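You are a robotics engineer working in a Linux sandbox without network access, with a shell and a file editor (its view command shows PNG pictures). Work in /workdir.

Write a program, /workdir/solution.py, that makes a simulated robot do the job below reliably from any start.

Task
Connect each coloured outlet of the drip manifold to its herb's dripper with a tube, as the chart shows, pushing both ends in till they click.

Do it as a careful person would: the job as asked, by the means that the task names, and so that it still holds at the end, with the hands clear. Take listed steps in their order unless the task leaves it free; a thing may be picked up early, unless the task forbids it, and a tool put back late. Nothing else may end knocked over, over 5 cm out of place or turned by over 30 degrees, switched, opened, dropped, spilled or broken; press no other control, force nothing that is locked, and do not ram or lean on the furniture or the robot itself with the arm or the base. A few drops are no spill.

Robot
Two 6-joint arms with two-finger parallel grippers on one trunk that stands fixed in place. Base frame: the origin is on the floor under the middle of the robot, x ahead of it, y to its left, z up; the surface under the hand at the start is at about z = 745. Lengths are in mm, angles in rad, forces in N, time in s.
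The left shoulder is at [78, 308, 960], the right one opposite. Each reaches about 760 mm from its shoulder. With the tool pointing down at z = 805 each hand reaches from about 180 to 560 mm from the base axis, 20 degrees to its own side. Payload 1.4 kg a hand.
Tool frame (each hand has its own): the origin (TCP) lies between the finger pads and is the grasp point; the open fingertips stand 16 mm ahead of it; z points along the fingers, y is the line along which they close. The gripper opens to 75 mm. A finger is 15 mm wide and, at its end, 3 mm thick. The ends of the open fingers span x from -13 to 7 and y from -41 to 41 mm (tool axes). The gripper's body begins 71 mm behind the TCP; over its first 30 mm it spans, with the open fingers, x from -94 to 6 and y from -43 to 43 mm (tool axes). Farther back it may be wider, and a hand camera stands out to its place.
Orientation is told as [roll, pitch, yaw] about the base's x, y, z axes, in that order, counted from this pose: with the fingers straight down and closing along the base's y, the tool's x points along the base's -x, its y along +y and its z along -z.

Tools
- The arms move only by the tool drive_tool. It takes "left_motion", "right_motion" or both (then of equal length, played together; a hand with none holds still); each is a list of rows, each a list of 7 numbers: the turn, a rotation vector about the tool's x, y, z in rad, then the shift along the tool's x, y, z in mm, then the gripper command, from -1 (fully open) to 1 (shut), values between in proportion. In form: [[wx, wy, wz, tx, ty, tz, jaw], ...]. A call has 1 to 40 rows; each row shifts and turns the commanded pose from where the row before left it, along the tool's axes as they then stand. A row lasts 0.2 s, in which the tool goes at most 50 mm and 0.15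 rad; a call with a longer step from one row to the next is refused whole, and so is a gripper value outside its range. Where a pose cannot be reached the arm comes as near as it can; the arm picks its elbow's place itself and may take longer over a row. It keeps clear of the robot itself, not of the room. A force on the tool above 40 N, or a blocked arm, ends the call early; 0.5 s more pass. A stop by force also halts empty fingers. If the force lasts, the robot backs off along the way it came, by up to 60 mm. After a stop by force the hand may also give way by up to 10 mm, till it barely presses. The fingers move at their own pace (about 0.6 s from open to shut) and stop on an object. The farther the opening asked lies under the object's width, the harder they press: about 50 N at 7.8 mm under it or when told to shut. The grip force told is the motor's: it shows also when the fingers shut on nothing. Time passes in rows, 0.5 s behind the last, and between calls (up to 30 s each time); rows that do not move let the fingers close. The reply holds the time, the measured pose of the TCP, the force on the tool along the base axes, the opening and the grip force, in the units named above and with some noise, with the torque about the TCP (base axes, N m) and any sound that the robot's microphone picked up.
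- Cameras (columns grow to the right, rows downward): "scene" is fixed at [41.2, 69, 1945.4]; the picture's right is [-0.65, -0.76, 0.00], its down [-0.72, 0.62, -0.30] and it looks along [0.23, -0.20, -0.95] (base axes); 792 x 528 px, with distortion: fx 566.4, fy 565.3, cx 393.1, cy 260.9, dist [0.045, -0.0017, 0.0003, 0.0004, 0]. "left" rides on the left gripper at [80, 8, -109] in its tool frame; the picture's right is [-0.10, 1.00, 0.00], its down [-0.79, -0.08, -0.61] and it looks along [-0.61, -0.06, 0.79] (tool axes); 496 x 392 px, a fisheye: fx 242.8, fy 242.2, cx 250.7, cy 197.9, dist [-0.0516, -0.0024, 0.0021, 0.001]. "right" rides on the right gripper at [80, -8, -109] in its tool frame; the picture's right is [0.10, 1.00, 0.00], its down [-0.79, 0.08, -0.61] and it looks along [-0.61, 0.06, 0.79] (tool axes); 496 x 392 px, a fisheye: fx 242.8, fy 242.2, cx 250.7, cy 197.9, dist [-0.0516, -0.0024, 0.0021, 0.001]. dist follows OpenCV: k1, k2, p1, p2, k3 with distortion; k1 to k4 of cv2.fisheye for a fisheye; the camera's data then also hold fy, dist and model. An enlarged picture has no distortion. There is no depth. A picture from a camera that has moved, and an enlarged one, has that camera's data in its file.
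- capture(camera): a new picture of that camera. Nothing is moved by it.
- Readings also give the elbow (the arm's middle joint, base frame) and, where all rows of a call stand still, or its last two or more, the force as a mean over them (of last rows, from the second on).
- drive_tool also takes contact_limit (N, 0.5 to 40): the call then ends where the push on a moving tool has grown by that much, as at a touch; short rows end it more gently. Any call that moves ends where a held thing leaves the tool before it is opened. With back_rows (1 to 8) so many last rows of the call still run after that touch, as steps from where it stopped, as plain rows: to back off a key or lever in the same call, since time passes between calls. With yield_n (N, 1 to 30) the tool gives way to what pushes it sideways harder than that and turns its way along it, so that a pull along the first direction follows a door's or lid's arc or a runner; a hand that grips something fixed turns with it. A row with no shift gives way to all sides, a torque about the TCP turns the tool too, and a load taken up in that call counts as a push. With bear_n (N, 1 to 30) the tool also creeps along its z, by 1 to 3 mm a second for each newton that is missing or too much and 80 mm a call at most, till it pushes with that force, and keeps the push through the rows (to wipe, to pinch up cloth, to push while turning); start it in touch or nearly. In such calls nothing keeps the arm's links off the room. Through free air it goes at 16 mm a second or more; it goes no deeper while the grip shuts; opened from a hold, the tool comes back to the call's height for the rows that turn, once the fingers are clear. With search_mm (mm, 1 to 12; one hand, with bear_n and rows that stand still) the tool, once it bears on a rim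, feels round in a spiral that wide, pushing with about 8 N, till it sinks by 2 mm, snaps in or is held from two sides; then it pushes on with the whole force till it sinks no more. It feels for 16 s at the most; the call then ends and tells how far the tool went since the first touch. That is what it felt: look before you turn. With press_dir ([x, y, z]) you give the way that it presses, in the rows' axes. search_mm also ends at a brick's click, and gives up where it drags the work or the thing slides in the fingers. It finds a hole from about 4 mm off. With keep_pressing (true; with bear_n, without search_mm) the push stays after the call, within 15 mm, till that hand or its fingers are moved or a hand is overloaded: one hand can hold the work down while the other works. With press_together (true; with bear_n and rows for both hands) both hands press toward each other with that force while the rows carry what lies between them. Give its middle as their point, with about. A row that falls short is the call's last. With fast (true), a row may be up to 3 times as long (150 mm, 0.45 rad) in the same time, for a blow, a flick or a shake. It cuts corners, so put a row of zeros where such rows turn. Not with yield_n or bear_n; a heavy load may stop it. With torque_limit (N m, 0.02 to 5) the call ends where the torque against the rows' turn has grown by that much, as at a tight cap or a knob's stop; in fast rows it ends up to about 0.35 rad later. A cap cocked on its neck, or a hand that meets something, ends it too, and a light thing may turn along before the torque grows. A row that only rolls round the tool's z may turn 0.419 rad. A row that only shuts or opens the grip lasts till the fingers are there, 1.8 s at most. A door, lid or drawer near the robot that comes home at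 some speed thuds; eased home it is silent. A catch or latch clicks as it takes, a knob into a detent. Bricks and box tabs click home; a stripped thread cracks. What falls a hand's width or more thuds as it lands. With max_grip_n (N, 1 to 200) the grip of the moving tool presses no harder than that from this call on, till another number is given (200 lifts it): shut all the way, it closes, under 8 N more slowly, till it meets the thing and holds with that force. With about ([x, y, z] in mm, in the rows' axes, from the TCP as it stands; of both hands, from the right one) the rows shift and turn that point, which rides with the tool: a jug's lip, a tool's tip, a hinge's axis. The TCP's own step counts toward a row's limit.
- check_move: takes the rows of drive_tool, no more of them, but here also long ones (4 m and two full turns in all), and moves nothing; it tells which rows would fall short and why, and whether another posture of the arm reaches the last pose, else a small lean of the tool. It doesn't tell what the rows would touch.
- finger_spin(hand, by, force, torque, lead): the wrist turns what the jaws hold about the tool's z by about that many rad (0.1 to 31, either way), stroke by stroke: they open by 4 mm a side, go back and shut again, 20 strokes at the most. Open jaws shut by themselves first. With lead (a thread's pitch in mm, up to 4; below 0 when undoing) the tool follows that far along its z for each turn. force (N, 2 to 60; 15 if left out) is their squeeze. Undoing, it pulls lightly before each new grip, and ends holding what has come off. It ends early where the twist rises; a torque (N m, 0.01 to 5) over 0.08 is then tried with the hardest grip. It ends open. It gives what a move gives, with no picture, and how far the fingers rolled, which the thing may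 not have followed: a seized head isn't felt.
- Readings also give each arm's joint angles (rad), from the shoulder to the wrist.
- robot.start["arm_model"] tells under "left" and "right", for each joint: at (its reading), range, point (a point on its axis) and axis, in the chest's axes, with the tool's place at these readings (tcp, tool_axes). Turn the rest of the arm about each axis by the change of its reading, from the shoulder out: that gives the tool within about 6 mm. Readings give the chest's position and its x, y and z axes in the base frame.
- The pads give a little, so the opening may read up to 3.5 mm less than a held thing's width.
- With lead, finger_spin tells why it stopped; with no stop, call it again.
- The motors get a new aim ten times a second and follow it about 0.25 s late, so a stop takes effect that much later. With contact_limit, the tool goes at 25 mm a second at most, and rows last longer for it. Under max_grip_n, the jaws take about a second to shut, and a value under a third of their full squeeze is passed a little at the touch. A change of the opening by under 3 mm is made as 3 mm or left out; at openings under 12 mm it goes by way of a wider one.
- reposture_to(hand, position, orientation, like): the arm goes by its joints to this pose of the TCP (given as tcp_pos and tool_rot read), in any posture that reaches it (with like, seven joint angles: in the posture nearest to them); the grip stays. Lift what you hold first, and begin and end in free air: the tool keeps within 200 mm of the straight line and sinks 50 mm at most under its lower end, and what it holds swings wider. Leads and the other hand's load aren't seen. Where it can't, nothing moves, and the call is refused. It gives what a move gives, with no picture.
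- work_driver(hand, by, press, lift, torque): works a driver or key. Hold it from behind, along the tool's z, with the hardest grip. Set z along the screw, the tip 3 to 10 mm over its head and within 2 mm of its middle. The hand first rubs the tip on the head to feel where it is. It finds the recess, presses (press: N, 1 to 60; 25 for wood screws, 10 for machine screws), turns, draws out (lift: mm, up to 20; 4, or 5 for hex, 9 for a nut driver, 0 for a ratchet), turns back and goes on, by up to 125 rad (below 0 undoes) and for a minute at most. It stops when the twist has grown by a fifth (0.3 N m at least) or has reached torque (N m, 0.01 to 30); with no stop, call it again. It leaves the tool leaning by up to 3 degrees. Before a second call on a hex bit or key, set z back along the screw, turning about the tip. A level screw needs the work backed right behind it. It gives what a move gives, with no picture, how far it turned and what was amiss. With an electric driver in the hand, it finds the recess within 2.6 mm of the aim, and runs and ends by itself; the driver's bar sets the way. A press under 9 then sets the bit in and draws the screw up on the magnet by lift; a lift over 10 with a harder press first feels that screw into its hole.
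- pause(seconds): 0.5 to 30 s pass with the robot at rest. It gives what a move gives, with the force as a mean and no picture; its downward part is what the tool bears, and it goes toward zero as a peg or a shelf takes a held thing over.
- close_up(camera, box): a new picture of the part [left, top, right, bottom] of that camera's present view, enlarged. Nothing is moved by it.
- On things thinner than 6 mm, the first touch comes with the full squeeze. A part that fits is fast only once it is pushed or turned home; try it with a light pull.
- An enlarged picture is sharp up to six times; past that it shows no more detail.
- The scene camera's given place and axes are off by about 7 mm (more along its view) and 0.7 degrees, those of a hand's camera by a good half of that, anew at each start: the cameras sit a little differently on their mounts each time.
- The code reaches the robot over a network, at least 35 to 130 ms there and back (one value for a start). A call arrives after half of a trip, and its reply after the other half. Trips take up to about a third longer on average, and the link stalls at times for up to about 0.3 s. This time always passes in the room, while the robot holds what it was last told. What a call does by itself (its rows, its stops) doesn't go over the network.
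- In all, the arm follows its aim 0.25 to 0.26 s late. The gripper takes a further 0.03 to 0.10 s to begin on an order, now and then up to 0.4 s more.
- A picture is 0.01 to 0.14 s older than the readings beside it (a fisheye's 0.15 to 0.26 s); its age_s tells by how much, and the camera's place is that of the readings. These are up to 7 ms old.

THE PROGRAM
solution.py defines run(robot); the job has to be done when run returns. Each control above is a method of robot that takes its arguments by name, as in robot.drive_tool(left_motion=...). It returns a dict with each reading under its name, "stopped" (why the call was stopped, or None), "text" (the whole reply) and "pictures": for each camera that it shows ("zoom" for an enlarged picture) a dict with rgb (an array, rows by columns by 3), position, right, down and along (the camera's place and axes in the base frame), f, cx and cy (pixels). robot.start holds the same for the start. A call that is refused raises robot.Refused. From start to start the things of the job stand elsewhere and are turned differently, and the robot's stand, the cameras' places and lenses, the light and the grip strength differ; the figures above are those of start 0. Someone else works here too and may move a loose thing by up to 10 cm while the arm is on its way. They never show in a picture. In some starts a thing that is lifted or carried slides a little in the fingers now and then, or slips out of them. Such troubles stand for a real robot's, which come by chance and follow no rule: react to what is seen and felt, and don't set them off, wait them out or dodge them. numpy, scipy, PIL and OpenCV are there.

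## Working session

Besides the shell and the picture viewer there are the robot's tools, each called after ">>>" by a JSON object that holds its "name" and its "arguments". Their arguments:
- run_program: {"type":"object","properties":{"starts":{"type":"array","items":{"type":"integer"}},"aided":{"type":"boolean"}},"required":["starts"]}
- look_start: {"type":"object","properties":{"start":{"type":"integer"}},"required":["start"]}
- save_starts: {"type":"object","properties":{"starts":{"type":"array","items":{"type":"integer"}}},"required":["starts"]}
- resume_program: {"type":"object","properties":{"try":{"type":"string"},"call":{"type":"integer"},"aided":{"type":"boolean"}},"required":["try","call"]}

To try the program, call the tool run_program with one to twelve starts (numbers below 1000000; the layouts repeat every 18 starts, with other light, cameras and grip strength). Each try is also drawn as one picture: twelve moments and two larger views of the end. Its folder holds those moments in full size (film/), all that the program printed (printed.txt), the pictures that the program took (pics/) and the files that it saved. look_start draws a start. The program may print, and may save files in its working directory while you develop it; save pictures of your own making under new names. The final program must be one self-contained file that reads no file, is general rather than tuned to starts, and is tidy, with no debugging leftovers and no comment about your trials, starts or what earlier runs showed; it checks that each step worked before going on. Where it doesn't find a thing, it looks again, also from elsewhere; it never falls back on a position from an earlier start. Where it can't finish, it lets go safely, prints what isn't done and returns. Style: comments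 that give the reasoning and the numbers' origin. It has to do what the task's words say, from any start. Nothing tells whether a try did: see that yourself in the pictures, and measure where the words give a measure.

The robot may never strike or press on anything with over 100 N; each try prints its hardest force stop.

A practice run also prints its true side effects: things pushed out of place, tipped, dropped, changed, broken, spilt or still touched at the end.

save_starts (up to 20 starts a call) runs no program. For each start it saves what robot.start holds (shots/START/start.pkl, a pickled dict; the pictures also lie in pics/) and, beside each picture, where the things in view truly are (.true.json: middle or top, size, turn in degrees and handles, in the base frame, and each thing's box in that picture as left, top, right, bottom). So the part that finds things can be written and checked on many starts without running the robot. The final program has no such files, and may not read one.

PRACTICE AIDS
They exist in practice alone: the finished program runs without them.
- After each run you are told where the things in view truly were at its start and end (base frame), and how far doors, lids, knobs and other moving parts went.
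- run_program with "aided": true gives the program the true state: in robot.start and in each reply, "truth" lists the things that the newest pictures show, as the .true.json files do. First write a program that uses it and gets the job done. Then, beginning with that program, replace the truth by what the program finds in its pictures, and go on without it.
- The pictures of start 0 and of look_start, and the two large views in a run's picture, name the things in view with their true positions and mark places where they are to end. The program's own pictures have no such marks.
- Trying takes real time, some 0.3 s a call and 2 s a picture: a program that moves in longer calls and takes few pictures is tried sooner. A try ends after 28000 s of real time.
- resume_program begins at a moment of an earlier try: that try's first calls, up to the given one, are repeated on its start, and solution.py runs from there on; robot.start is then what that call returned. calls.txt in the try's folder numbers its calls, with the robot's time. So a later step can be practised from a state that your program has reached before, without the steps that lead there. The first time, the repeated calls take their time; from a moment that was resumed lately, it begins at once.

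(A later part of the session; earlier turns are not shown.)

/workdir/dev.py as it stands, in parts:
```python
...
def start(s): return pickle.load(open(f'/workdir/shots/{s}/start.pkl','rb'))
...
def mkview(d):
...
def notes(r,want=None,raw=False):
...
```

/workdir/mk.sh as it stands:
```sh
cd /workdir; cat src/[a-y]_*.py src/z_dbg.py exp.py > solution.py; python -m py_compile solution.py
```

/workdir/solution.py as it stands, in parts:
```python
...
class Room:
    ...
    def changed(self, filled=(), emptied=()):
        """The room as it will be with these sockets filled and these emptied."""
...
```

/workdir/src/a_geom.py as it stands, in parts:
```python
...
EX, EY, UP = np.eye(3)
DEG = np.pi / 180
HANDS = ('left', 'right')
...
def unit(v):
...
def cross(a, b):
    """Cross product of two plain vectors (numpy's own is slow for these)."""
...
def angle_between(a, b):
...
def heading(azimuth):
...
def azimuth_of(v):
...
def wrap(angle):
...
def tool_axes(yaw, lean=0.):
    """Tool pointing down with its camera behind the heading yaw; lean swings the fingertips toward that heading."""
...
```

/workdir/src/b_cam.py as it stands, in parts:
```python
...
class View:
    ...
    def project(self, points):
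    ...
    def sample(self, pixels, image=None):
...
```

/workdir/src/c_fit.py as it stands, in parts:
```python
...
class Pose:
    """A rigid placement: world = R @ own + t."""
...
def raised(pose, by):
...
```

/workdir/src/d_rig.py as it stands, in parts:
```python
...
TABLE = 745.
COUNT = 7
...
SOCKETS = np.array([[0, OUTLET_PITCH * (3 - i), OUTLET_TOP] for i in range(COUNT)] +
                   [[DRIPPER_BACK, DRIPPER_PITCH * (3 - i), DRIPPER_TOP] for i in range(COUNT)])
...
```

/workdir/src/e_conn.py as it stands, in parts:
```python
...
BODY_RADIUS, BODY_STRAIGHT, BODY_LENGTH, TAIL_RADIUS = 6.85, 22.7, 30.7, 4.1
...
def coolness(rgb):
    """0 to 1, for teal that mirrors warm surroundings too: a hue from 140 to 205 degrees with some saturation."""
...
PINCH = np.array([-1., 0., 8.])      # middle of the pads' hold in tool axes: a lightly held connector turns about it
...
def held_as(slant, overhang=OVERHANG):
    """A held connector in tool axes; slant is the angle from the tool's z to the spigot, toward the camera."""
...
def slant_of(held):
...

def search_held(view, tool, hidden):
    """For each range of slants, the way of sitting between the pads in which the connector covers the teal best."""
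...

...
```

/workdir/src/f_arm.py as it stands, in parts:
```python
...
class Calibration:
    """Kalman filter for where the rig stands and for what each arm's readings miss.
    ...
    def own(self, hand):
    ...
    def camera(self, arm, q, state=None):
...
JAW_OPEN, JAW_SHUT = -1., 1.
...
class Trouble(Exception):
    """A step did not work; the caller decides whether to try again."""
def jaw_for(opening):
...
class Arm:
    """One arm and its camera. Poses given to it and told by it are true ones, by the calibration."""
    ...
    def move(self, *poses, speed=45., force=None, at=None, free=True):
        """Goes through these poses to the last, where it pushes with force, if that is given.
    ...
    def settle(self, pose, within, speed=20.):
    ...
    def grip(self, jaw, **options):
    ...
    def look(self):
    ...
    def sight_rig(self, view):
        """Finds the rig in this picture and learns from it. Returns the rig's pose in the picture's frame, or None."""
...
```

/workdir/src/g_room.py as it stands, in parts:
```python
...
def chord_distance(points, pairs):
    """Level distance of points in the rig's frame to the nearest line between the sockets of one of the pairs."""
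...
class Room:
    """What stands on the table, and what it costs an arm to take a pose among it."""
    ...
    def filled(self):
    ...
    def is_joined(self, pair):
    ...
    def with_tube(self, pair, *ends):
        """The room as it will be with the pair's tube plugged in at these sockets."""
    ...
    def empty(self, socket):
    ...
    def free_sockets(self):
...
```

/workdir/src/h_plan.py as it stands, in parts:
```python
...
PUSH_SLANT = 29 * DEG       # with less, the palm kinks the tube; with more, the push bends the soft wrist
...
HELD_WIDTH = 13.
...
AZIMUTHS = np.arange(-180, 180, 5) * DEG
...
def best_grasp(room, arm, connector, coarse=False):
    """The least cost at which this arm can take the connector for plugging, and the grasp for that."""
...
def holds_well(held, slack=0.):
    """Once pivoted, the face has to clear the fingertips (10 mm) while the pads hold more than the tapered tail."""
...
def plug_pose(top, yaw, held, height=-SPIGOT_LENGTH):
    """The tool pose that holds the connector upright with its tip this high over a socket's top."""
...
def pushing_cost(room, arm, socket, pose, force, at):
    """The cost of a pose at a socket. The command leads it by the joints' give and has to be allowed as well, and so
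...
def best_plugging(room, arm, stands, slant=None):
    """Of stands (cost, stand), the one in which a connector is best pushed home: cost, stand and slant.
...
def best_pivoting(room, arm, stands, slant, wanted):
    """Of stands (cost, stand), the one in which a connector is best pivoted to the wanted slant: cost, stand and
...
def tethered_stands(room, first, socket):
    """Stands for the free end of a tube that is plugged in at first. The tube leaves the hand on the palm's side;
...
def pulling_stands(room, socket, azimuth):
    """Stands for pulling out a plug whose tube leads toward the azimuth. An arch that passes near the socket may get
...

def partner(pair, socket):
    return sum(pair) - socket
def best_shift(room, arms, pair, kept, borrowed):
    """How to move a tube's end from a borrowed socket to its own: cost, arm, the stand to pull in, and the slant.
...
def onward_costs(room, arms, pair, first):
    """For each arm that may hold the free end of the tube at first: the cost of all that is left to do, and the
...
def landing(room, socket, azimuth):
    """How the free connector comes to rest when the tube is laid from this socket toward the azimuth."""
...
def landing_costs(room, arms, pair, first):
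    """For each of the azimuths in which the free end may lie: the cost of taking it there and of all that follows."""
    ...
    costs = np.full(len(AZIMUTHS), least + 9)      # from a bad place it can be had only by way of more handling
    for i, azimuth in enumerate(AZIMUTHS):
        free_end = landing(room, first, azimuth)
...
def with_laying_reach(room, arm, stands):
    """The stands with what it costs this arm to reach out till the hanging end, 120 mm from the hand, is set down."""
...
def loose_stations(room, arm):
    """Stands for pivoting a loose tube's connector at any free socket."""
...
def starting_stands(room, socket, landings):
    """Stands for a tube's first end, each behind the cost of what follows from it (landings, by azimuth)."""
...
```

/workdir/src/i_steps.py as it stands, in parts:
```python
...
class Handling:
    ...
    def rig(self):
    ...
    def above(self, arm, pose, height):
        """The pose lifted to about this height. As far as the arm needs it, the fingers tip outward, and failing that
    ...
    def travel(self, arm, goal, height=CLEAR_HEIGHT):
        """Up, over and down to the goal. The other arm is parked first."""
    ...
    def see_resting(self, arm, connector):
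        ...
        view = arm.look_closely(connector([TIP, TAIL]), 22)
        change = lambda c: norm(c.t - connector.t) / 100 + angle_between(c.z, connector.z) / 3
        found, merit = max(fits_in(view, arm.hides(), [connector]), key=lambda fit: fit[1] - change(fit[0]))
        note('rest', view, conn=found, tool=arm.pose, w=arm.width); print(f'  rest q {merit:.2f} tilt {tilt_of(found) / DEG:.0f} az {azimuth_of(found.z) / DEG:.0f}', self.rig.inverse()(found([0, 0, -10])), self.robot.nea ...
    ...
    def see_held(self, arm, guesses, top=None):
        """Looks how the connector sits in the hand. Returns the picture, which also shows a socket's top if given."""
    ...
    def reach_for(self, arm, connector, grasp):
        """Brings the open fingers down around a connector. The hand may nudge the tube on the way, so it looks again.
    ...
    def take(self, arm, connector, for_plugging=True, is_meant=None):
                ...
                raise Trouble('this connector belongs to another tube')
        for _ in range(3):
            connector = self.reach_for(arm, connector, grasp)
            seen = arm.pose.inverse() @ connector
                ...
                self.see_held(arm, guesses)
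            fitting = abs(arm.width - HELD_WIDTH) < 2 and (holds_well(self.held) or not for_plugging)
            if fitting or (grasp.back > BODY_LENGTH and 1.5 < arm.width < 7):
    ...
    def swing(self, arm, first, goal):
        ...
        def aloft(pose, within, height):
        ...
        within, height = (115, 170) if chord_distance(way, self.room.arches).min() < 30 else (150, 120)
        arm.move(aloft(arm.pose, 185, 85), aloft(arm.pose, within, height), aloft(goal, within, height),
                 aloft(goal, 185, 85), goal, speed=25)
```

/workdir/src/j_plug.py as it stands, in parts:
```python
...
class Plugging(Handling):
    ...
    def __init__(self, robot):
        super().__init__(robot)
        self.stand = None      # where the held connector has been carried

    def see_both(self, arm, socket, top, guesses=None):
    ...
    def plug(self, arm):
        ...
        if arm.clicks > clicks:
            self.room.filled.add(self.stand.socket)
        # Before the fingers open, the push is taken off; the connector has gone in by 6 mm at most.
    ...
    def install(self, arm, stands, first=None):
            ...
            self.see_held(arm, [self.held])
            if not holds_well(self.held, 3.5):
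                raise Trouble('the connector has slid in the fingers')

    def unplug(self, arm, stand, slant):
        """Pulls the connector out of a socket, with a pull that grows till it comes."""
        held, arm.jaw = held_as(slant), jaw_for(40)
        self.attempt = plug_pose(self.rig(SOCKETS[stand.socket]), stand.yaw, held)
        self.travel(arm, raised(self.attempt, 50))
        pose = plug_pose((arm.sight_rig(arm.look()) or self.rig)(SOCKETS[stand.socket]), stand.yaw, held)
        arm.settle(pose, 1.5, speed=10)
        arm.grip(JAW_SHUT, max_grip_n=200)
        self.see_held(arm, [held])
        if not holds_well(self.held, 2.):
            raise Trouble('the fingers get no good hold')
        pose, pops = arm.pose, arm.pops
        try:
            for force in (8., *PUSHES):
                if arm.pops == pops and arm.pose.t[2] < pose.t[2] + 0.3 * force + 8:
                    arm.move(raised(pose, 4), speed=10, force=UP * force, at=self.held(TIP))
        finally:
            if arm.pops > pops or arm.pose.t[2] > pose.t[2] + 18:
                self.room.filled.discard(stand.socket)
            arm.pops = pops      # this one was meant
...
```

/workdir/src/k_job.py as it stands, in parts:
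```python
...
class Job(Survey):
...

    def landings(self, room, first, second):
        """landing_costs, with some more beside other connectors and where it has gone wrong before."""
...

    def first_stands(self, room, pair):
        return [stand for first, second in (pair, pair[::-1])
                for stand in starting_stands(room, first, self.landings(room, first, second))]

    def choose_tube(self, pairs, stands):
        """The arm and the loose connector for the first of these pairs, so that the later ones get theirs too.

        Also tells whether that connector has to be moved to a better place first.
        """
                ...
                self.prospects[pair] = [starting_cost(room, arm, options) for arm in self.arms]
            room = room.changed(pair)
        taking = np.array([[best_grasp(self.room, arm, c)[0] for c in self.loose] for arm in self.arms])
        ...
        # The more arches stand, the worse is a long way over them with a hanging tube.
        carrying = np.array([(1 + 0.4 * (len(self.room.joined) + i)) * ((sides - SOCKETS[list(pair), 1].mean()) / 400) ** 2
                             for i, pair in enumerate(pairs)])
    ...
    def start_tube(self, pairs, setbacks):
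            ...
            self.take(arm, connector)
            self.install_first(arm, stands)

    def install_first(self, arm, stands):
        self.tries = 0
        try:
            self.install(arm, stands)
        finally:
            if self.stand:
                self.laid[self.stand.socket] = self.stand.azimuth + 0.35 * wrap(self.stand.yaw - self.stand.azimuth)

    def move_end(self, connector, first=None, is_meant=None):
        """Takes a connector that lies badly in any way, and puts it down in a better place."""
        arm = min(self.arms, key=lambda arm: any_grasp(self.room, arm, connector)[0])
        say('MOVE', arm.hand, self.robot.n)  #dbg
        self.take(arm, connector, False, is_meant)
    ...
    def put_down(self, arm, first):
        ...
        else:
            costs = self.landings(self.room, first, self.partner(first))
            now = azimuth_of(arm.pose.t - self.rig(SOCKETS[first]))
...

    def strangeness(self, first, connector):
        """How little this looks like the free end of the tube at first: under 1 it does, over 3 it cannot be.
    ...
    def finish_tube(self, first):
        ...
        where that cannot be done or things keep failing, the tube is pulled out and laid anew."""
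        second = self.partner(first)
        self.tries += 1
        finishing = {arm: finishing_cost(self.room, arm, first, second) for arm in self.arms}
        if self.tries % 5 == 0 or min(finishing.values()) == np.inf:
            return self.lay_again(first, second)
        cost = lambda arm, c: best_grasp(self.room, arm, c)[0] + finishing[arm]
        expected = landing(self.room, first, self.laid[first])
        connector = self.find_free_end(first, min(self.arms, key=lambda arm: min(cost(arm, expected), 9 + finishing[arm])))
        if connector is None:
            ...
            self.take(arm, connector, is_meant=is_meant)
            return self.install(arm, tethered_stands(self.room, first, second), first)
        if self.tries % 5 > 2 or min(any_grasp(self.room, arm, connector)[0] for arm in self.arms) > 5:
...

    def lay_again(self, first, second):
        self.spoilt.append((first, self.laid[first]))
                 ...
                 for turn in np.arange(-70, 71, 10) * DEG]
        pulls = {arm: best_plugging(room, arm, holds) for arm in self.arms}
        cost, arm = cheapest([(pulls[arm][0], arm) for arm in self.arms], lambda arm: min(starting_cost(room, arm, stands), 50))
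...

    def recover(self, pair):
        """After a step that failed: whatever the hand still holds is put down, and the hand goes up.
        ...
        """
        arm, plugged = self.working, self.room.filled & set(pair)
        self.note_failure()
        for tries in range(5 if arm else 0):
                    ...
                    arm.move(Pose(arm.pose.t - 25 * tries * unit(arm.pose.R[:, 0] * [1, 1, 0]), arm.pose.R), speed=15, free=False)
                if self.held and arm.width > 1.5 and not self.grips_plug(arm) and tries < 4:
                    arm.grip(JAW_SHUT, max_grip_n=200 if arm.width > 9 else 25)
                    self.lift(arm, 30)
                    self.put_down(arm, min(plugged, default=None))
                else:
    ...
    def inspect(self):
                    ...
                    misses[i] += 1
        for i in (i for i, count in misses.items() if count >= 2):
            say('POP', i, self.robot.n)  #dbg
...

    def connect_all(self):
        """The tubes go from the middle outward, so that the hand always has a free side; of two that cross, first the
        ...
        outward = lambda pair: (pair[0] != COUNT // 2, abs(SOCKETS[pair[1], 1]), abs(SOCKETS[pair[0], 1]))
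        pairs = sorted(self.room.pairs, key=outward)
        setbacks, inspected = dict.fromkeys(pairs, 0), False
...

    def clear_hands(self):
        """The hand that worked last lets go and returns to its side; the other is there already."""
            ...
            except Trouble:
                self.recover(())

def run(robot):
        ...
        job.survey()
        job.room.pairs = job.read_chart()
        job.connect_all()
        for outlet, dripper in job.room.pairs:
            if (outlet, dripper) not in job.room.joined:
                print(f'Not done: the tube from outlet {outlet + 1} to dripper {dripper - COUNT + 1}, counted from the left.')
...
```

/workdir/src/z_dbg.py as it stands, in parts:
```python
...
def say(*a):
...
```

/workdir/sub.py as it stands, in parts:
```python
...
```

```bash
cd /workdir; for o in 4653201 6542301 6524301 4356201; do echo ORDER $o; OMP_NUM_THREADS=1 V=1 python t13.py $o 11 14 | cut -c1-215; done
```

```text
ORDER 4653201
11 (230, -104)
   4: 3.7 r piv 9 [0.0] plug 13 y-100 a-110 s29 [0.1] -> r g0.5 piv 11 [0.1] plug 10 y-50 s29 [0.1] SHIFT r y90 s13 [1.3]  | l:4=11,10=11,7=8,8=6 r:4=11,10=10,7=10,8=6,12=4,13=4
   6: 5.7 r piv 13 [0.0] plug 12 y-100 a-100 s13 [1.1] -> r g0.3 piv 13 [1.5] plug 6 y-29 s4 [2.6]  | l: r:6=13,12=6,13=9
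   5: 7.1 r piv 9 [0.0] plug 13 y-100 a-110 s21 [0.3] -> r g0.5 piv 3 [3.4] plug 5 y-6 s4 [2.7]  | l: r:13=7
   3: 8.5 r piv 9 [0.0] plug 8 y100 a95 s29 [0.0] -> l g0.0 piv 1 [0.6] plug 9 y20 s21 [0.7] SHIFT r y-60 s13 [3.3]  | l:9=13,7=9,8=9 r:3=12,9=11,7=10,8=8
   2: 12.4 r piv 8 [0.4] plug 8 y100 a95 s29 [0.2] -> l g0.0 piv 0 [0.6] plug 2 y-29 s4 [4.3] SHIFT r y161 s21 [5.0]  | l:8=15 r:2=15,8=12
   0: 2.4 r piv 8 [0.4] plug 8 y100 a95 s29 [0.2] -> l g0.0 piv 0 [0.6] plug 0 y-1 s13 [0.7]  | l:0=4,8=5,7=5 r:0=4,8=2,7=6
   1: 8.8 r piv 7 [1.5] plug 7 y100 a100 s29 [0.4] -> l g0.0 piv 1 [2.5] plug 1 y-14 s13 [2.4]  | l:7=10 r:7=9  t=23
14 (230, -172)
   4: 4.6 r piv 8 [0.0] plug 13 y-120 a-125 s21 [0.3] -> r g0.4 piv 10 [0.1] plug 10 y-60 s29 [0.0] SHIFT r y90 s4 [2.2]  | l:7=11,8=14 r:4=13,10=11,7=10,8=12,12=5,13=5
   6: 4.7 r piv 8 [0.0] plug 12 y-100 a-110 s21 [0.2] -> r g0.5 piv 13 [1.6] plug 6 y21 s4 [2.2]  | l: r:6=13,12=5,13=9
   5: 7.3 r piv 8 [0.0] plug 13 y-120 a-125 s21 [0.4] -> r g0.4 piv 11 [3.2] plug 5 y-26 s4 [3.2]  | l: r:13=7
   3: 7.4 r piv 8 [0.0] plug 7 y100 a95 s29 [0.0] -> l g0.0 piv 0 [0.5] plug 9 y20 s21 [1.2] SHIFT r y-60 s13 [3.5]  | l:9=13,7=8,8=9 r:3=12,9=11,7=7,8=8
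   2: 14.3 r piv 7 [0.3] plug 8 y110 a110 s21 [0.2] -> r g2.3 piv 0 [0.5] plug 11 y110 s21 [0.8] SHIFT l y-90 s13 [3.5]  | l:7=16 r:2=15,7=15,8=14
   0: 2.7 r piv 7 [0.3] plug 8 y100 a95 s29 [0.2] -> l g0.0 piv 0 [0.6] plug 0 y-11 s13 [1.6]  | l:0=6,8=7,7=6 r:0=4,8=3,7=5
   1: 8.6 r piv 7 [0.5] plug 7 y90 a90 s29 [0.3] -> r g2.1 piv 1 [2.7] plug 1 y-4 s13 [1.8]  | l:7=14 r:7=9  t=22
ORDER 6542301
11 (230, -104)
   6: 4.2 r piv 9 [0.0] plug 12 y-90 a-100 s21 [0.2] -> r g0.4 piv 4 [0.8] plug 6 y-29 s4 [2.6]  | l: r:6=13,12=4,13=7
   5: 4.6 r piv 9 [0.0] plug 13 y-100 a-110 s21 [0.3] -> r g0.5 piv 11 [1.0] plug 5 y-6 s4 [2.6]  | l: r:5=15,13=5
   4: 5.6 r piv 9 [0.0] plug 8 y100 a95 s29 [0.0] -> l g0.0 piv 1 [0.6] plug 10 y30 s21 [0.6] SHIFT r y-60 s13 [2.5]  | l:10=12,7=8,8=6 r:4=11,10=11,7=10,8=6
   2: 10.6 r piv 9 [0.0] plug 8 y100 a95 s29 [0.0] -> l g0.0 piv 1 [0.6] plug 2 y-29 s4 [3.4] SHIFT r y161 s21 [4.6]  | l:2=15,8=11 r:2=12,11=15,8=11
   3: 9.5 r piv 8 [0.2] plug 8 y100 a95 s29 [0.0] -> l g0.0 piv 1 [0.6] plug 9 y10 s21 [0.9] SHIFT r y-60 s13 [3.9]  | l:9=14,7=10,8=10 r:9=12,7=11,8=10
   0: 2.4 r piv 8 [0.4] plug 8 y100 a95 s29 [0.2] -> l g0.0 piv 0 [0.6] plug 0 y-1 s13 [0.7]  | l:0=4,8=5,7=5 r:0=4,8=2,7=6
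   1: 8.8 r piv 7 [1.5] plug 7 y100 a100 s29 [0.4] -> l g0.0 piv 1 [2.5] plug 1 y-14 s13 [2.4]  | l:7=10 r:7=9  t=21
14 (230, -172)
   6: 3.2 r piv 8 [0.0] plug 12 y-100 a-110 s21 [0.2] -> r g0.5 piv 10 [0.1] plug 6 y21 s4 [2.2]  | l: r:6=12,12=3,13=6
   5: 4.9 r piv 8 [0.0] plug 13 y-120 a-125 s21 [0.4] -> r g0.4 piv 10 [0.8] plug 5 y-26 s4 [3.2]  | l: r:5=14,13=5
   4: 10.1 r piv 8 [0.0] plug 7 y80 a85 s29 [0.0] -> r g2.7 piv 9 [0.0] plug 10 y100 s29 [0.0] SHIFT r y-60 s4 [3.8]  | l:7=11,8=14 r:4=13,10=12,7=10,8=12
   2: 12.4 r piv 8 [0.0] plug 2 y10 a35 s13 [1.5] -> r ginf piv 9 [0.9] plug 11 y109 s21 [0.8]  | l:7=13,8=14 r:2=12,11=16,7=13,8=12
   3: 8.2 r piv 8 [0.0] plug 7 y100 a95 s29 [0.0] -> l g0.0 piv 0 [0.5] plug 9 y20 s21 [1.4] SHIFT r y-60 s13 [4.1]  | l:9=15,7=9,8=11 r:9=12,7=8,8=9
   0: 2.7 r piv 7 [0.3] plug 8 y100 a95 s29 [0.2] -> l g0.0 piv 0 [0.6] plug 0 y-11 s13 [1.6]  | l:0=6,8=7,7=6 r:0=4,8=3,7=5
   1: 8.6 r piv 7 [0.5] plug 7 y90 a90 s29 [0.3] -> r g2.1 piv 1 [2.7] plug 1 y-4 s13 [1.8]  | l:7=14 r:7=9  t=19
ORDER 6524301
11 (230, -104)
   6: 4.2 r piv 9 [0.0] plug 12 y-90 a-100 s21 [0.2] -> r g0.4 piv 4 [0.8] plug 6 y-29 s4 [2.6]  | l: r:6=13,12=4,13=7
   5: 4.6 r piv 9 [0.0] plug 13 y-100 a-110 s21 [0.3] -> r g0.5 piv 11 [1.0] plug 5 y-6 s4 [2.6]  | l: r:5=15,13=5
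   2: 9.2 r piv 9 [0.0] plug 8 y100 a105 s29 [0.0] -> l g0.0 piv 1 [0.6] plug 2 y-29 s4 [3.0] SHIFT r y161 s21 [4.1]  | l:2=12,8=10 r:2=11,11=11,8=9
   4: 8.8 r piv 8 [0.2] plug 8 y100 a95 s29 [0.0] -> l g0.0 piv 1 [0.6] plug 10 y10 s21 [2.9] SHIFT r y-60 s13 [3.1]  | l:10=15,7=13,8=9 r:10=13,7=14,8=9
   3: 9.5 r piv 8 [0.2] plug 8 y100 a95 s29 [0.0] -> l g0.0 piv 1 [0.6] plug 9 y10 s21 [0.9] SHIFT r y-60 s13 [3.9]  | l:9=14,7=10,8=10 r:9=12,7=11,8=10
   0: 2.4 r piv 8 [0.4] plug 8 y100 a95 s29 [0.2] -> l g0.0 piv 0 [0.6] plug 0 y-1 s13 [0.7]  | l:0=4,8=5,7=5 r:0=4,8=2,7=6
   1: 8.8 r piv 7 [1.5] plug 7 y100 a100 s29 [0.4] -> l g0.0 piv 1 [2.5] plug 1 y-14 s13 [2.4]  | l:7=10 r:7=9  t=22
14 (230, -172)
   6: 3.2 r piv 8 [0.0] plug 12 y-100 a-110 s21 [0.2] -> r g0.5 piv 10 [0.1] plug 6 y21 s4 [2.2]  | l: r:6=12,12=3,13=6
   5: 4.9 r piv 8 [0.0] plug 13 y-120 a-125 s21 [0.4] -> r g0.4 piv 10 [0.8] plug 5 y-26 s4 [3.2]  | l: r:5=14,13=5
   2: 11.1 r piv 8 [0.0] plug 8 y100 a110 s29 [0.0] -> r g2.6 piv 10 [0.1] plug 11 y110 s21 [0.3] SHIFT l y-90 s13 [2.1]  | l:2=14,7=13,8=13 r:2=11,11=11,7=12,8=11
   4: 11.5 r piv 8 [0.0] plug 7 y80 a85 s29 [0.0] -> r g2.7 piv 9 [0.1] plug 10 y100 s29 [0.7] SHIFT r y-60 s4 [4.4]  | l:7=13,8=16 r:10=13,7=11,8=14
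   3: 8.2 r piv 8 [0.0] plug 7 y100 a95 s29 [0.0] -> l g0.0 piv 0 [0.5] plug 9 y20 s21 [1.4] SHIFT r y-60 s13 [4.1]  | l:9=15,7=9,8=11 r:9=12,7=8,8=9
   0: 2.7 r piv 7 [0.3] plug 8 y100 a95 s29 [0.2] -> l g0.0 piv 0 [0.6] plug 0 y-11 s13 [1.6]  | l:0=6,8=7,7=6 r:0=4,8=3,7=5
   1: 8.6 r piv 7 [0.5] plug 7 y90 a90 s29 [0.3] -> r g2.1 piv 1 [2.7] plug 1 y-4 s13 [1.8]  | l:7=14 r:7=9  t=20
ORDER 4356201
11 (230, -104)
   4: 3.7 r piv 9 [0.0] plug 13 y-100 a-110 s29 [0.1] -> r g0.5 piv 11 [0.1] plug 10 y-50 s29 [0.1] SHIFT r y90 s13 [1.3]  | l:4=11,10=11,7=8,8=6 r:4=11,10=10,7=10,8=6,12=4,13=4
   3: 8.4 r piv 13 [0.0] plug 12 y-100 a-100 s13 [1.1] -> r g0.3 piv 13 [1.5] plug 9 y-50 s29 [0.1] SHIFT r y90 s13 [2.2]  | l:9=13,7=9,8=9 r:3=12,9=11,7=10,8=8,12=8,13=11
   5: 5.1 r piv 13 [0.0] plug 13 y-100 a-110 s29 [0.1] -> r g0.5 piv 5 [2.5] plug 5 y-6 s4 [1.8]  | l: r:5=12,13=5,12=8
   6: 16.4 r piv 8 [0.4] plug 12 y-100 a-65 s13 [1.9] -> r g0.8 piv 2 [3.3] plug 6 y-29 s4 [3.6]  | l: r:
   2: 12.4 r piv 8 [0.4] plug 8 y100 a95 s29 [0.2] -> l g0.0 piv 0 [0.6] plug 2 y-29 s4 [4.3] SHIFT r y161 s21 [5.0]  | l:8=15 r:2=15,8=12
   0: 2.4 r piv 8 [0.4] plug 8 y100 a95 s29 [0.2] -> l g0.0 piv 0 [0.6] plug 0 y-1 s13 [0.7]  | l:0=4,8=5,7=5 r:0=4,8=2,7=6
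   1: 8.8 r piv 7 [1.5] plug 7 y100 a100 s29 [0.4] -> l g0.0 piv 1 [2.5] plug 1 y-14 s13 [2.4]  | l:7=10 r:7=9  t=25
14 (230, -172)
   4: 4.6 r piv 8 [0.0] plug 13 y-120 a-125 s21 [0.3] -> r g0.4 piv 10 [0.1] plug 10 y-60 s29 [0.0] SHIFT r y90 s4 [2.2]  | l:7=11,8=14 r:4=13,10=11,7=10,8=12,12=5,13=5
   3: 7.4 r piv 8 [0.0] plug 7 y100 a95 s29 [0.0] -> l g0.0 piv 0 [0.5] plug 9 y20 s21 [1.2] SHIFT r y-60 s13 [3.5]  | l:9=13,7=8,8=9 r:3=12,9=11,7=7,8=8,12=8,13=11
   5: 5.8 r piv 13 [0.0] plug 13 y-120 a-125 s21 [0.3] -> r g0.4 piv 12 [2.6] plug 5 y-26 s4 [2.4]  | l: r:5=12,13=6,12=8
   6: 15.8 r piv 7 [0.3] plug 12 y-100 a-65 s29 [0.7] -> r g1.2 piv 2 [3.3] plug 6 y21 s4 [3.3]  | l: r:12=16
   2: 14.3 r piv 7 [0.3] plug 8 y110 a110 s21 [0.2] -> r g2.3 piv 0 [0.5] plug 11 y110 s21 [0.8] SHIFT l y-90 s13 [3.5]  | l:7=16 r:2=15,7=15,8=14
   0: 2.7 r piv 7 [0.3] plug 8 y100 a95 s29 [0.2] -> l g0.0 piv 0 [0.6] plug 0 y-11 s13 [1.6]  | l:0=6,8=7,7=6 r:0=4,8=3,7=5
   1: 8.6 r piv 7 [0.5] plug 7 y90 a90 s29 [0.3] -> r g2.1 piv 1 [2.7] plug 1 y-4 s13 [1.8]  | l:7=14 r:7=9  t=24
```

```bash
cd /workdir; cat > t72.py <<'E'
exec(open('/workdir/dev.py').read())
class R: pass
RIG=[(284,-194),(284,-154),(338,-2),(328,-200),(328,-196),(268,-190),(379,48),(280,-248),(328,2),(282,-128),(326,0),(230,-104),(330,4),(329,98),(230,-172),(334,-10),(282,-142),(274,-154)]
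M=[1,0,4,2,3,6,5]
for s in map(int,sys.argv[1:]):
    r=R(); r.start=start(s); arms=[Arm(r,h) for h in HANDS]; cal=Calibration(Pose([*RIG[s],745])); room=Room(cal); room.tubes={(o,7+d):{o,7+d} for o,d in enumerate(M)}
    for a in arms: a.calibration=cal
    Y=np.arange(-170,171,10); f=lambda c:'.' if c>=9.5 else str(int(round(c)))
    for pair,arm in (((5,13),arms[1]),((1,7),arms[0]),((1,7),arms[1])):
      rm=room.with_tube(pair,pair[1]); k=pair[0]
      print('layout',s,pair,arm.hand)
      for lean in (32,26,20,14,8,2):
        def pv(yaw,ahead,height):
            R=tool_axes(yaw,lean*DEG); pose=Pose(cal.rig()(SOCKETS[k])+ahead*heading(yaw)+height*UP-R@PINCH,R)
            return 0.7*pushing_cost(rm,arm,k,pose,-7*heading(yaw),PINCH)
        print(f'{lean:3d}',''.join(f(pv(y*DEG,9,21)) for y in Y),'|',''.join(f(pv(y*DEG,32,15)) for y in Y))
E
OMP_NUM_THREADS=1 python t72.py 11 14 5; grep -h "grasp slant" runs/04[01]*/dbg.txt | awk '{print $3}' | sort -n | uniq -c | tr '\n' ' '
```

```text
layout 11 (5, 13) right
 32 ...........................344..... | .........33................5.......
 26 .........4.................2445.... | .........2.111111..................
 20 .........31................25...... | ........51.1111111.................
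 14 ........5311....1.................. | .........1.1121112.................
  8 ........5211...111................. | .........1.11.111.111..............
  2 .........11..211111................ | .........1.21.222.222.22...........
layout 11 (1, 7) left
 32 ..4..443.........111............... | ...................................
 26 ..445543.........001............... | ..............111111111............
 20 244.............1111111............ | ..............111111111............
 14 3..............11111111............ | ............121112111212...........
  8 ...............111111112........... | ...........21.111.111.11...........
  2 .............21112110212........... | ...........21.222.222.12...........
layout 11 (1, 7) right
 32 ................11.........554..5.. | ...................................
 26 ...............100.........555544.2 | ............111111111..............
 20 ............1111111.............431 | ............111111111..............
 14 ............11111111..............1 | ............12111211121............
  8 ............11111111............... | ...........21.111.111.11...........
  2 ...........21210121112...1......... | ...........21.222.222.12.2.........
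layout 14 (5, 13) right
 32 ........5.......................... | ...................................
 26 ................................... | ...................................
 20 ................................... | ...................................
 14 ................................... | ..............1....................
  8 ................................... | ..............11...................
  2 ................................... | ..............222..22.2............
layout 14 (1, 7) left
 32 3.4..443.........11................ | ...................................
 26 2.445442.........11................ | ..............11111111.............
 20 244...52........11111.............. | ..............111111112............
 14 3..............11111112............ | ........1...12111211121............
  8 ........1......11111111............ | ........1..21.111.111.1............
  2 ........11...2111211021............ | ........11.21.222.222.12...........
layout 14 (1, 7) right
 32 ...............111.........554..5.. | ...................................
 26 ...............100..........55544.. | ............111111111..............
 20 ............1111111.............43. | ...........2111111111..............
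 14 ...........111111111..............2 | ...........11211121112.............
  8 ...........111111111............... | ...........11.111.111.1............
  2 ..........22121012111.............. | ...........21.222.222.12.2.........
layout 5 (5, 13) right
 32 .......542000.........000004....... | .......431211.........112004.......
 26 .......44300001.....10000002....... | .......431.1111....11111.104.......
 20 ......544300000.....000000015...... | .......541.11111...11111.105.......
 14 ......4442001111...1110000014...... | .....5.431.1121112111211.103.5.....
  8 .....544411111111.101111100145..... | .....5.311.11.111.111.11.111.5.....
  2 .....5542111121111101211100155..... | .......211.11.222.222.12.111.......
layout 5 (1, 7) left
 32 ..4..44300001111111111............. | ...4445400211........1.............
 26 3.44444200000000000000............. | ...444.401.110011111111............
 20 24444441000000001110001............ | 444444.501.111111111111............
 14 34444441000110001111111............ | 444444.301.112111211121............
  8 44444451001111111111111............ | 444555.101.11.111.111.12...........
  2 444445510012121012110212........... | .....6.101.21.222.222.12...........
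layout 5 (1, 7) right
 32 ............011111111110014444..6.. | ...........201.........122445444...
 26 ...........1000000000000014444444.. | ...........1100111111111.344.444...
 20 ...........00000111000000244444444. | ...........1111111111111.344.44444.
 14 ..........111000111111100244444443. | ...........1121112111211.144.44444.
  8 ..........111111111111111124444444. | ...........11.111.111.11.144.55...4
  2 ..........1212101211021111345544442 | .........2.21.222.222.11.244.......
      1 -102       1 -96       2 -91       1 -86       2 -78       1 7       1 19       1 21       1 38       1 40       1 44       3 51       2 52       5 60       1 65       2 66       2 67      38 68       2 74      50 76       2 83      16 84      12 92       1 104       2 116 
```

```bash
cd /workdir; cat > t73.py <<'E'
exec(open('/workdir/dev.py').read())
from multiprocessing import Pool
class R: pass
RIG=[(284,-194),(284,-154),(338,-2),(328,-200),(328,-196),(268,-190),(379,48),(280,-248),(328,2),(282,-128),(326,0),(230,-104),(330,4),(329,98),(230,-172),(334,-10),(282,-142),(274,-154)]
M=[1,0,4,2,3,6,5]
def one(s):
    r=R(); r.start=start(s); arms=[Arm(r,h) for h in HANDS]; cal=Calibration(Pose([*RIG[s],745]))
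    for a in arms: a.calibration=cal
    T={}
    for n in range(5):
      for done in itertools.combinations((2,3,4,5,6),n):
        room=Room(cal); room.tubes={(o,7+d):({o,7+d} if o in done else set()) for o,d in enumerate(M)}
        PV={a:best_pivoting(room,a,loose_stations(room,a),76*DEG,PUSH_SLANT)[0] for a in arms}
        for o in {2,3,4,5,6}-set(done):
            pair=(o,7+M[o]); firsts=list(pair)+[k for k in room.free_sockets() if k in (7,8,12,13) and k not in pair]
            ST={f:starting_stands(room,f,landing_costs(room,arms,pair,f)) for f in firsts}
            T[done,o]=[min((best_plugging(room,a,with_laying_reach(room,a,ST[f]))[0]+PV[a],f) for f in firsts) for a in arms]
    pickle.dump(T,open(f'/workdir/v/dp{s}.pkl','wb'))
with Pool(2) as P: P.map(one,list(map(int,sys.argv[1:])),1)
E
cat > t74.py <<'E'
import pickle,itertools,sys
for s in sys.argv[1:]:
    T=pickle.load(open(f'/workdir/v/dp{s}.pkl','rb')); out=[]
    for order in itertools.permutations((2,3,4,5,6)):
        best=None
        for left in itertools.combinations(order,2):
            st=[(o,o in left,*T[tuple(sorted(order[:i])),o][0 if o in left else 1]) for i,o in enumerate(order)]
            c=sum(x[2]+0.05*x[2]**2 for x in st)
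            if best is None or c<best[0]: best=(c,st)
        out.append(best)
    out.sort(key=lambda x:x[0]); print('layout',s)
    for i,(c,st) in enumerate(out):
        if i<7 or ''.join(str(x[0]) for x in st) in('34265','46532','65432'): print(f' {i:3d} {c:5.1f} ','  '.join(f"{o}{'rl'[l]}>{f}:{k:.1f}" for o,l,k,f in st))
E
cp -r src /tmp/src_dp; (OMP_NUM_THREADS=1 timeout 3000 python t73.py 11 14 17 7 6 13 > /tmp/dp.log 2>&1 &) ; sleep 20; cat /tmp/dp.log
```

```text
(no output)
```

```bash
cd /workdir; python - <<'E'
from sub import *
# ---- steps
sub(I,"angle_between(c.z, connector.z) / 3\n","min(angle_between(c.z, connector.z) / 3, 0.3)\n")
sub(I,'''        for _ in range(3):
            connector = self.reach_for(arm, connector, grasp)''','''        for slack in range(3):
            connector = self.reach_for(arm, connector, grasp)''')
sub(I,"(holds_well(self.held) or not for_plugging)","(holds_well(self.held, slack) or not for_plugging)")
sub(I,'''        arm.move(aloft(arm.pose, 185, 85), aloft(arm.pose, within, height), aloft(goal, within, height),
                 aloft(goal, 185, 85), goal, speed=25)''','''        rising = lambda pose: [self.above(arm, pose, TABLE + 105)] if pose.t[2] < TABLE + 80 else []      # past the planter
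        arm.move(*rising(arm.pose), aloft(arm.pose, 185, 85), aloft(arm.pose, within, height), aloft(goal, within, height),
                 aloft(goal, 185, 85), *rising(goal), speed=25)
        arm.move(goal, speed=18)''')
# ---- plugging
sub(J,"        self.stand = None      # where the held connector has been carried\n","        self.pair = None       # the outlet and the dripper that are being connected\n        self.stand = None      # where the held connector has been carried\n")
sub(J,"self.room.filled.add(self.stand.socket)","self.room.tubes[self.pair].add(self.stand.socket)")
sub(J,'''            if not holds_well(self.held, 3.5):
                raise Trouble('the connector has slid''','''            if not holds_well(self.held, 3.5) or slant_of(self.held) > 100 * DEG:
                raise Trouble('the connector has slid''')
between(J,"    def unplug(","        pose, pops = arm.pose, arm.pops",'''    def unplug(self, arm, stand, slant):
        """Pulls the connector out of a socket, with a pull that grows till it comes.

        Open fingers gather the connector's own tube, but near an arch they may gather that as well.
        """
        others = [ends for ends in self.room.arches if stand.socket not in ends]
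        crowded = chord_distance(SOCKETS[stand.socket], others)[0] < 100
        held, arm.jaw = held_as(slant), jaw_for(26 if crowded else 40)
        self.attempt = plug_pose(self.rig(SOCKETS[stand.socket]), stand.yaw, held)
        self.travel(arm, raised(self.attempt, 50))
        pose = plug_pose((arm.sight_rig(arm.look()) or self.rig)(SOCKETS[stand.socket]), stand.yaw, held)
        arm.settle(pose, 1.5, speed=10)
        arm.grip(JAW_SHUT, max_grip_n=200)
        view = self.see_held(arm, [held])
        if not holds_well(self.held, 2.) or abs(arm.width - HELD_WIDTH) > 2:
            raise Trouble('the fingers get no good hold')
        if crowded and len(self.room.failures) < 3 and is_overlaid(view, arm.pose @ self.held):
            raise Trouble('another tube runs between the fingers')
''')
sub(J,"self.room.filled.discard(stand.socket)","self.room.empty(stand.socket)")
sub('src/e_conn.py','''def search_held(''','''def is_overlaid(view, connector):
    """Whether a tube runs all along the side of the body that faces the camera."""
    side = unit(cross(connector.t - view.position, connector.z))
    ring = [np.sin(a) * side + np.cos(a) * cross(side, -connector.z) for a in np.linspace(-55, 55, 9) * DEG]
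    skin = connector(np.outer(np.linspace(2, 17, 6), -UP))[:, None] + BODY_RADIUS * np.array(ring)
    return (coolness(view.sample(view.project(skin))) < 0.25).sum(1).min() >= 2


def search_held(''')
# ---- job
between(K,"    def landings(","        for i, azimuth in enumerate(AZIMUTHS):",'''    def landings(self, room, pair, first):
        """landing_costs, with some more beside other connectors and where it has gone wrong before."""
        costs = landing_costs(room, self.arms, pair, first)
''')
between(K,"    def first_stands(","    def choose_tube(",'''    def first_stands(self, room, pair):
        """From a socket in the middle, the free end may land on the rig or under the robot, out of the hands' reach.
        So the first end may also borrow one of the outer drippers for the time being."""
        outer = [socket for socket in room.free_sockets() if abs(SOCKETS[socket, 1]) > 100 and socket >= COUNT]
        return [stand for first in sorted({*pair, *outer})
                for stand in starting_stands(room, first, self.landings(room, pair, first))]

''')
sub(K,"room = room.changed(pair)","room = room.with_tube(pair, *pair)")
sub(K,"len(self.room.joined) + i","len(self.room.arches) + i")
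sub(K,"self.landings(self.room, first, self.partner(first))","self.landings(self.room, self.pair, first)")
between(K,"    def partner(","    def strangeness(","")
between(K,"        second = self.partner(first)\n","        expected = landing(",'''        self.tries += 1
        onward = onward_costs(self.room, self.arms, self.pair, first)
        if self.tries % 5 == 0 or all(second is None for _, second in onward.values()):
            return self.lay_again(first)
        cost = lambda arm, c: best_grasp(self.room, arm, c)[0] + onward[arm][0]
''')
sub(K,"9 + finishing[arm]","9 + onward[arm][0]")
sub(K,"self.lay_again(first, second)","self.lay_again(first)",0)
sub(K,"tethered_stands(self.room, first, second), first)","tethered_stands(self.room, first, onward[arm][1]), first)")
between(K,"    def lay_again(","        pulls = {arm:",'''    def lay_again(self, first):
        self.spoilt.append((first, self.laid[first]))
        room = self.room.with_tube(self.pair)
        stands, holds = self.first_stands(room, self.pair), pulling_stands(room, first, self.laid[first])
''')
sub(K,'''        self.install_first(arm, stands)

    # ------------------------------------------------------------ all of it
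''','''        self.install_first(arm, stands)

    def shift_end(self, kept, borrowed):
        """Moves the end that is in a borrowed socket to its own."""
        cost, arm, stand, slant = best_shift(self.room, self.arms, self.pair, kept, borrowed)
        if cost == np.inf:
            raise Trouble('the tube cannot be pulled out')
        say(f'SHIFT {arm.hand} {borrowed} cost {cost:.1f} yaw {wrap(stand.yaw) / DEG:.0f} az {wrap(stand.azimuth) / DEG:.0f} slant {slant / DEG:.0f}', self.robot.n)  #dbg
        self.laid[kept] = stand.azimuth + np.pi
        self.unplug(arm, stand, slant)
        self.install(arm, tethered_stands(self.room, kept, partner(self.pair, kept)), kept)

    # ------------------------------------------------------------ all of it
''')
sub(K,"    def recover(self, pair):","    def recover(self):")
sub(K,"        arm, plugged = self.working, self.room.filled & set(pair)\n","        arm = self.working\n")
sub(K,"and tries < 4:","and tries < 2:")
sub(K,"self.put_down(arm, min(plugged, default=None))","self.put_down(arm, min(self.room.tubes[self.pair], default=None))")
between(K,"        for i in (i for i, count in misses","    def connect_all",'''        for ends, i in itertools.product(self.room.tubes.values(), misses):
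            if i in ends and misses[i] >= 2:
                say('POP', i, self.robot.n)  #dbg
                ends.remove(i)
                self.laid.update({other: azimuth_of(self.rig.R @ (SOCKETS[i] - SOCKETS[other])) for other in ends})

''')
between(K,"        pairs = sorted(self.room.pairs, key=outward)","    def clear_hands",'''        pairs, tubes = sorted(self.room.tubes, key=outward), self.room.tubes
        setbacks, inspected = dict.fromkeys(pairs, 0), False
        is_blocked = lambda pair: self.room.filled & set(pair) - tubes[pair]
        progress = lambda: sum(len(ends) + len(ends & set(pair)) for pair, ends in tubes.items())
        while True:
            waiting = [pair for pair in pairs
                       if not self.room.is_joined(pair) and not is_blocked(pair) and setbacks[pair] < MOST_SETBACKS]
            if not waiting and inspected:
                return
            self.pair = max(waiting, key=lambda pair: len(tubes[pair]), default=self.pair)
            ends, before, inspected = sorted(tubes[self.pair], key=lambda end: end not in self.pair), progress(), not waiting
            try:
                if not waiting or any(arm.pops for arm in self.arms):
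                    self.inspect()
                elif len(ends) == 2:
                    self.shift_end(*ends)
                elif ends:
                    self.finish_tube(*ends)
                else:
                    self.start_tube(waiting, setbacks[self.pair])
            except Trouble as trouble:
                say('TROUBLE', trouble, self.robot.n); self.robot.film(); self.robot.trouble()  #dbg
                self.recover()
            setbacks[self.pair] += progress() <= before

''')
sub(K,"self.recover(())","self.recover()")
sub(K,"job.room.pairs = job.read_chart()","job.room.tubes = {pair: set() for pair in job.read_chart()}")
sub(K,'''in job.room.pairs:
            if (outlet, dripper) not in job.room.joined:''','''in job.room.tubes:
            if not job.room.is_joined((outlet, dripper)):''')
E
sh mk.sh; cat > t75.py <<'E'
exec(open('/workdir/dev.py').read())
for r in sys.argv[1:]:
    N=notes(r,lambda x:x[0] in('held',),raw=True)
    print(r,len(N),[n for tag,n,d,k in N if is_overlaid(mkview(d),k['conn'])])
E
python t75.py 041:29 041:32 041:24; cat /tmp/dp.log; ls v/dp*
```

```text
041:29 50 [745, 755, 844]
041:32 38 [356, 361, 366, 375, 380]
041:24 17 [226, 865]ls: cannot access 'v/dp*': No such file or directory
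```

```bash
cd /workdir; sleep 420; ls v/dp*; python t74.py 11 14
```

```text
v/dp11.pkl
v/dp14.pkl
v/dp17.pkl
v/dp7.pkl
layout 11
   0  47.9  2r>13:3.3  6r>12:5.8  5r>13:6.5  4l>8:9.2  3l>7:9.8
   1  49.0  6r>12:4.2  5r>13:4.6  4l>8:5.9  2r>8:10.6  3l>7:9.8
   2  50.8  6r>12:4.2  2r>13:6.9  5r>13:6.5  4l>8:9.2  3l>7:9.8
   3  51.2  4r>13:3.7  2l>11:8.5  6r>12:6.1  5r>13:8.5  3l>7:9.8
   4  51.3  6r>12:4.2  5r>13:4.6  4l>8:5.9  3l>8:8.9  2r>8:12.4
   5  51.4  2r>13:3.3  6r>12:5.8  4l>8:9.2  5r>13:8.5  3l>7:9.8
   6  51.8  2r>13:3.3  4l>8:9.2  6r>12:6.1  5r>13:8.5  3l>7:9.8
  19  57.6  4l>8:5.9  6r>12:5.7  5r>13:7.1  3l>8:8.9  2r>8:12.4
  68  71.5  3l>7:7.2  4r>12:6.3  2l>11:9.7  6r>12:6.1  5r>13:16.8
layout 14
   0  52.1  2r>13:3.8  6r>12:5.0  5r>13:5.6  4l>7:12.8  3l>7:9.1
   1  54.6  6r>12:3.2  2r>13:7.1  5r>13:5.6  4l>7:12.8  3l>7:9.1
   2  55.8  4l>7:10.6  2r>13:6.7  6r>12:5.1  5r>13:7.9  3l>7:9.1
   3  55.9  2r>13:3.8  6r>12:5.0  4l>7:12.7  5r>13:7.9  3l>7:9.1
   4  56.1  2r>13:3.8  4l>7:12.7  6r>12:5.1  5r>13:7.9  3l>7:9.1
   5  57.0  4r>13:4.6  6r>12:4.7  5r>13:7.3  2l>7:13.4  3l>7:9.1
   6  57.7  2r>13:3.8  6r>12:5.0  5r>13:5.6  3l>7:8.2  4l>7:15.7
  12  60.8  4r>13:4.6  6r>12:4.7  5r>13:7.3  3l>7:7.5  2l>7:16.1
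  13  61.0  6r>12:3.2  5r>13:4.9  4l>7:10.6  3l>7:7.5  2r>8:14.3
 105  98.9  3l>7:6.0  4l>7:14.5  2r>11:7.9  6r>12:5.1  5r>5:22.8
```

```bash
cd /workdir; sleep 100; sed -i "s/in('34265','46532','65432')/in('34265','26543')/; s/if i<7 or/if i<4 or/" t74.py; python t74.py 17 7 6 13
```

```text
layout 17
   0  29.8  6r>12:1.0  5r>13:2.1  4l>8:7.1  2r>8:5.9  3l>7:6.9
   1  30.0  6r>12:1.0  5r>13:2.1  2l>8:6.5  4r>8:6.7  3l>7:6.9
   2  30.1  4l>8:7.1  2r>13:3.8  6r>12:2.1  5r>13:3.7  3l>7:6.9
   3  30.2  4l>8:7.1  3l>7:5.5  2r>13:5.2  6r>12:2.1  5r>13:3.9
   8  31.0  2r>13:2.7  6r>12:2.0  5r>13:2.6  4l>8:9.2  3l>7:6.9
  53  38.0  3l>7:5.1  4r>13:4.1  2l>8:12.3  6r>12:2.1  5r>13:3.9
layout 7
   0  28.3  4l>7:5.9  3l>7:6.7  2r>13:4.3  6r>12:0.9  5r>13:4.6
   1  29.1  4l>7:5.9  2r>13:3.4  3l>7:7.9  6r>12:0.9  5r>13:4.6
   2  29.2  4l>7:5.9  2r>13:3.4  6r>12:0.9  5r>13:4.6  3l>7:7.9
   3  29.3  4l>7:5.9  2r>13:3.4  6r>12:0.9  3l>7:8.0  5r>13:4.6
   9  31.3  2r>13:2.6  6r>12:0.9  5r>13:3.3  4l>7:8.7  3l>7:7.9
  10  31.3  3l>7:5.9  4l>7:8.4  2r>13:4.3  6r>12:0.9  5r>13:4.6
layout 6
   0  19.9  2r>13:2.5  6r>6:1.4  5r>13:3.8  4l>7:5.1  3l>7:3.8
   1  20.3  4l>7:1.9  2r>13:4.2  3l>7:3.8  6r>6:1.4  5r>13:5.5
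   2  20.3  4l>7:1.9  2r>13:4.2  6r>6:1.4  3l>7:3.8  5r>13:5.5
   3  20.3  4l>7:1.9  2r>13:4.2  6r>6:1.4  5r>13:5.5  3l>7:3.8
  13  22.0  3l>7:1.8  4l>7:4.1  2r>13:5.2  6r>6:1.4  5r>13:5.5
layout 13
   0  23.5  4r>4:4.0  3l>7:3.0  2l>7:4.4  5r>13:0.9  6r>6:6.7
   1  23.5  4r>4:4.0  2l>7:3.6  5r>13:0.9  6r>6:6.7  3l>7:3.9
   2  23.5  4r>4:4.0  2l>7:3.6  3l>7:3.9  5r>13:0.9  6r>6:6.7
   3  23.5  4r>4:4.0  2l>7:3.6  5r>13:0.9  3l>7:3.9  6r>6:6.7
   7  24.0  2r>13:4.4  6r>6:1.3  5r>13:5.4  4l>7:4.7  3l>7:3.9
  19  25.1  3l>7:1.9  4r>12:5.5  2l>7:4.4  6r>6:1.3  5r>13:6.9
```

```bash
cd /workdir; sed -i "s/in('34265','26543')/in('42653','26543')/; s/if i<4 or/if/" t74.py; python t74.py 11 14 17 7 6 13
```

```text
layout 11
   0  47.9  2r>13:3.3  6r>12:5.8  5r>13:6.5  4l>8:9.2  3l>7:9.8
   3  51.2  4r>13:3.7  2l>11:8.5  6r>12:6.1  5r>13:8.5  3l>7:9.8
layout 14
   0  52.1  2r>13:3.8  6r>12:5.0  5r>13:5.6  4l>7:12.8  3l>7:9.1
   2  55.8  4l>7:10.6  2r>13:6.7  6r>12:5.1  5r>13:7.9  3l>7:9.1
layout 17
   2  30.1  4l>8:7.1  2r>13:3.8  6r>12:2.1  5r>13:3.7  3l>7:6.9
   8  31.0  2r>13:2.7  6r>12:2.0  5r>13:2.6  4l>8:9.2  3l>7:6.9
layout 7
   2  29.2  4l>7:5.9  2r>13:3.4  6r>12:0.9  5r>13:4.6  3l>7:7.9
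   9  31.3  2r>13:2.6  6r>12:0.9  5r>13:3.3  4l>7:8.7  3l>7:7.9
layout 6
   0  19.9  2r>13:2.5  6r>6:1.4  5r>13:3.8  4l>7:5.1  3l>7:3.8
   3  20.3  4l>7:1.9  2r>13:4.2  6r>6:1.4  5r>13:5.5  3l>7:3.8
layout 13
   7  24.0  2r>13:4.4  6r>6:1.3  5r>13:5.4  4l>7:4.7  3l>7:3.9
  11  24.2  4r>4:4.0  2l>7:3.6  6r>6:1.3  5r>13:6.9  3l>7:3.9
```

```bash
cd /workdir; python - <<'E'
from sub import *
between(K,'        """The tubes go from the middle outward','        pairs, tubes = sorted','''        """On each side the tubes go from the inner drippers outward, so that the hand always has a free side and outer
        drippers to borrow. One that is half done comes before all."""
        outward = lambda pair: (SOCKETS[pair[1], 1] >= 0, abs(SOCKETS[pair[1], 1]))
''')
E
sh mk.sh
```

```text
(no output)
```

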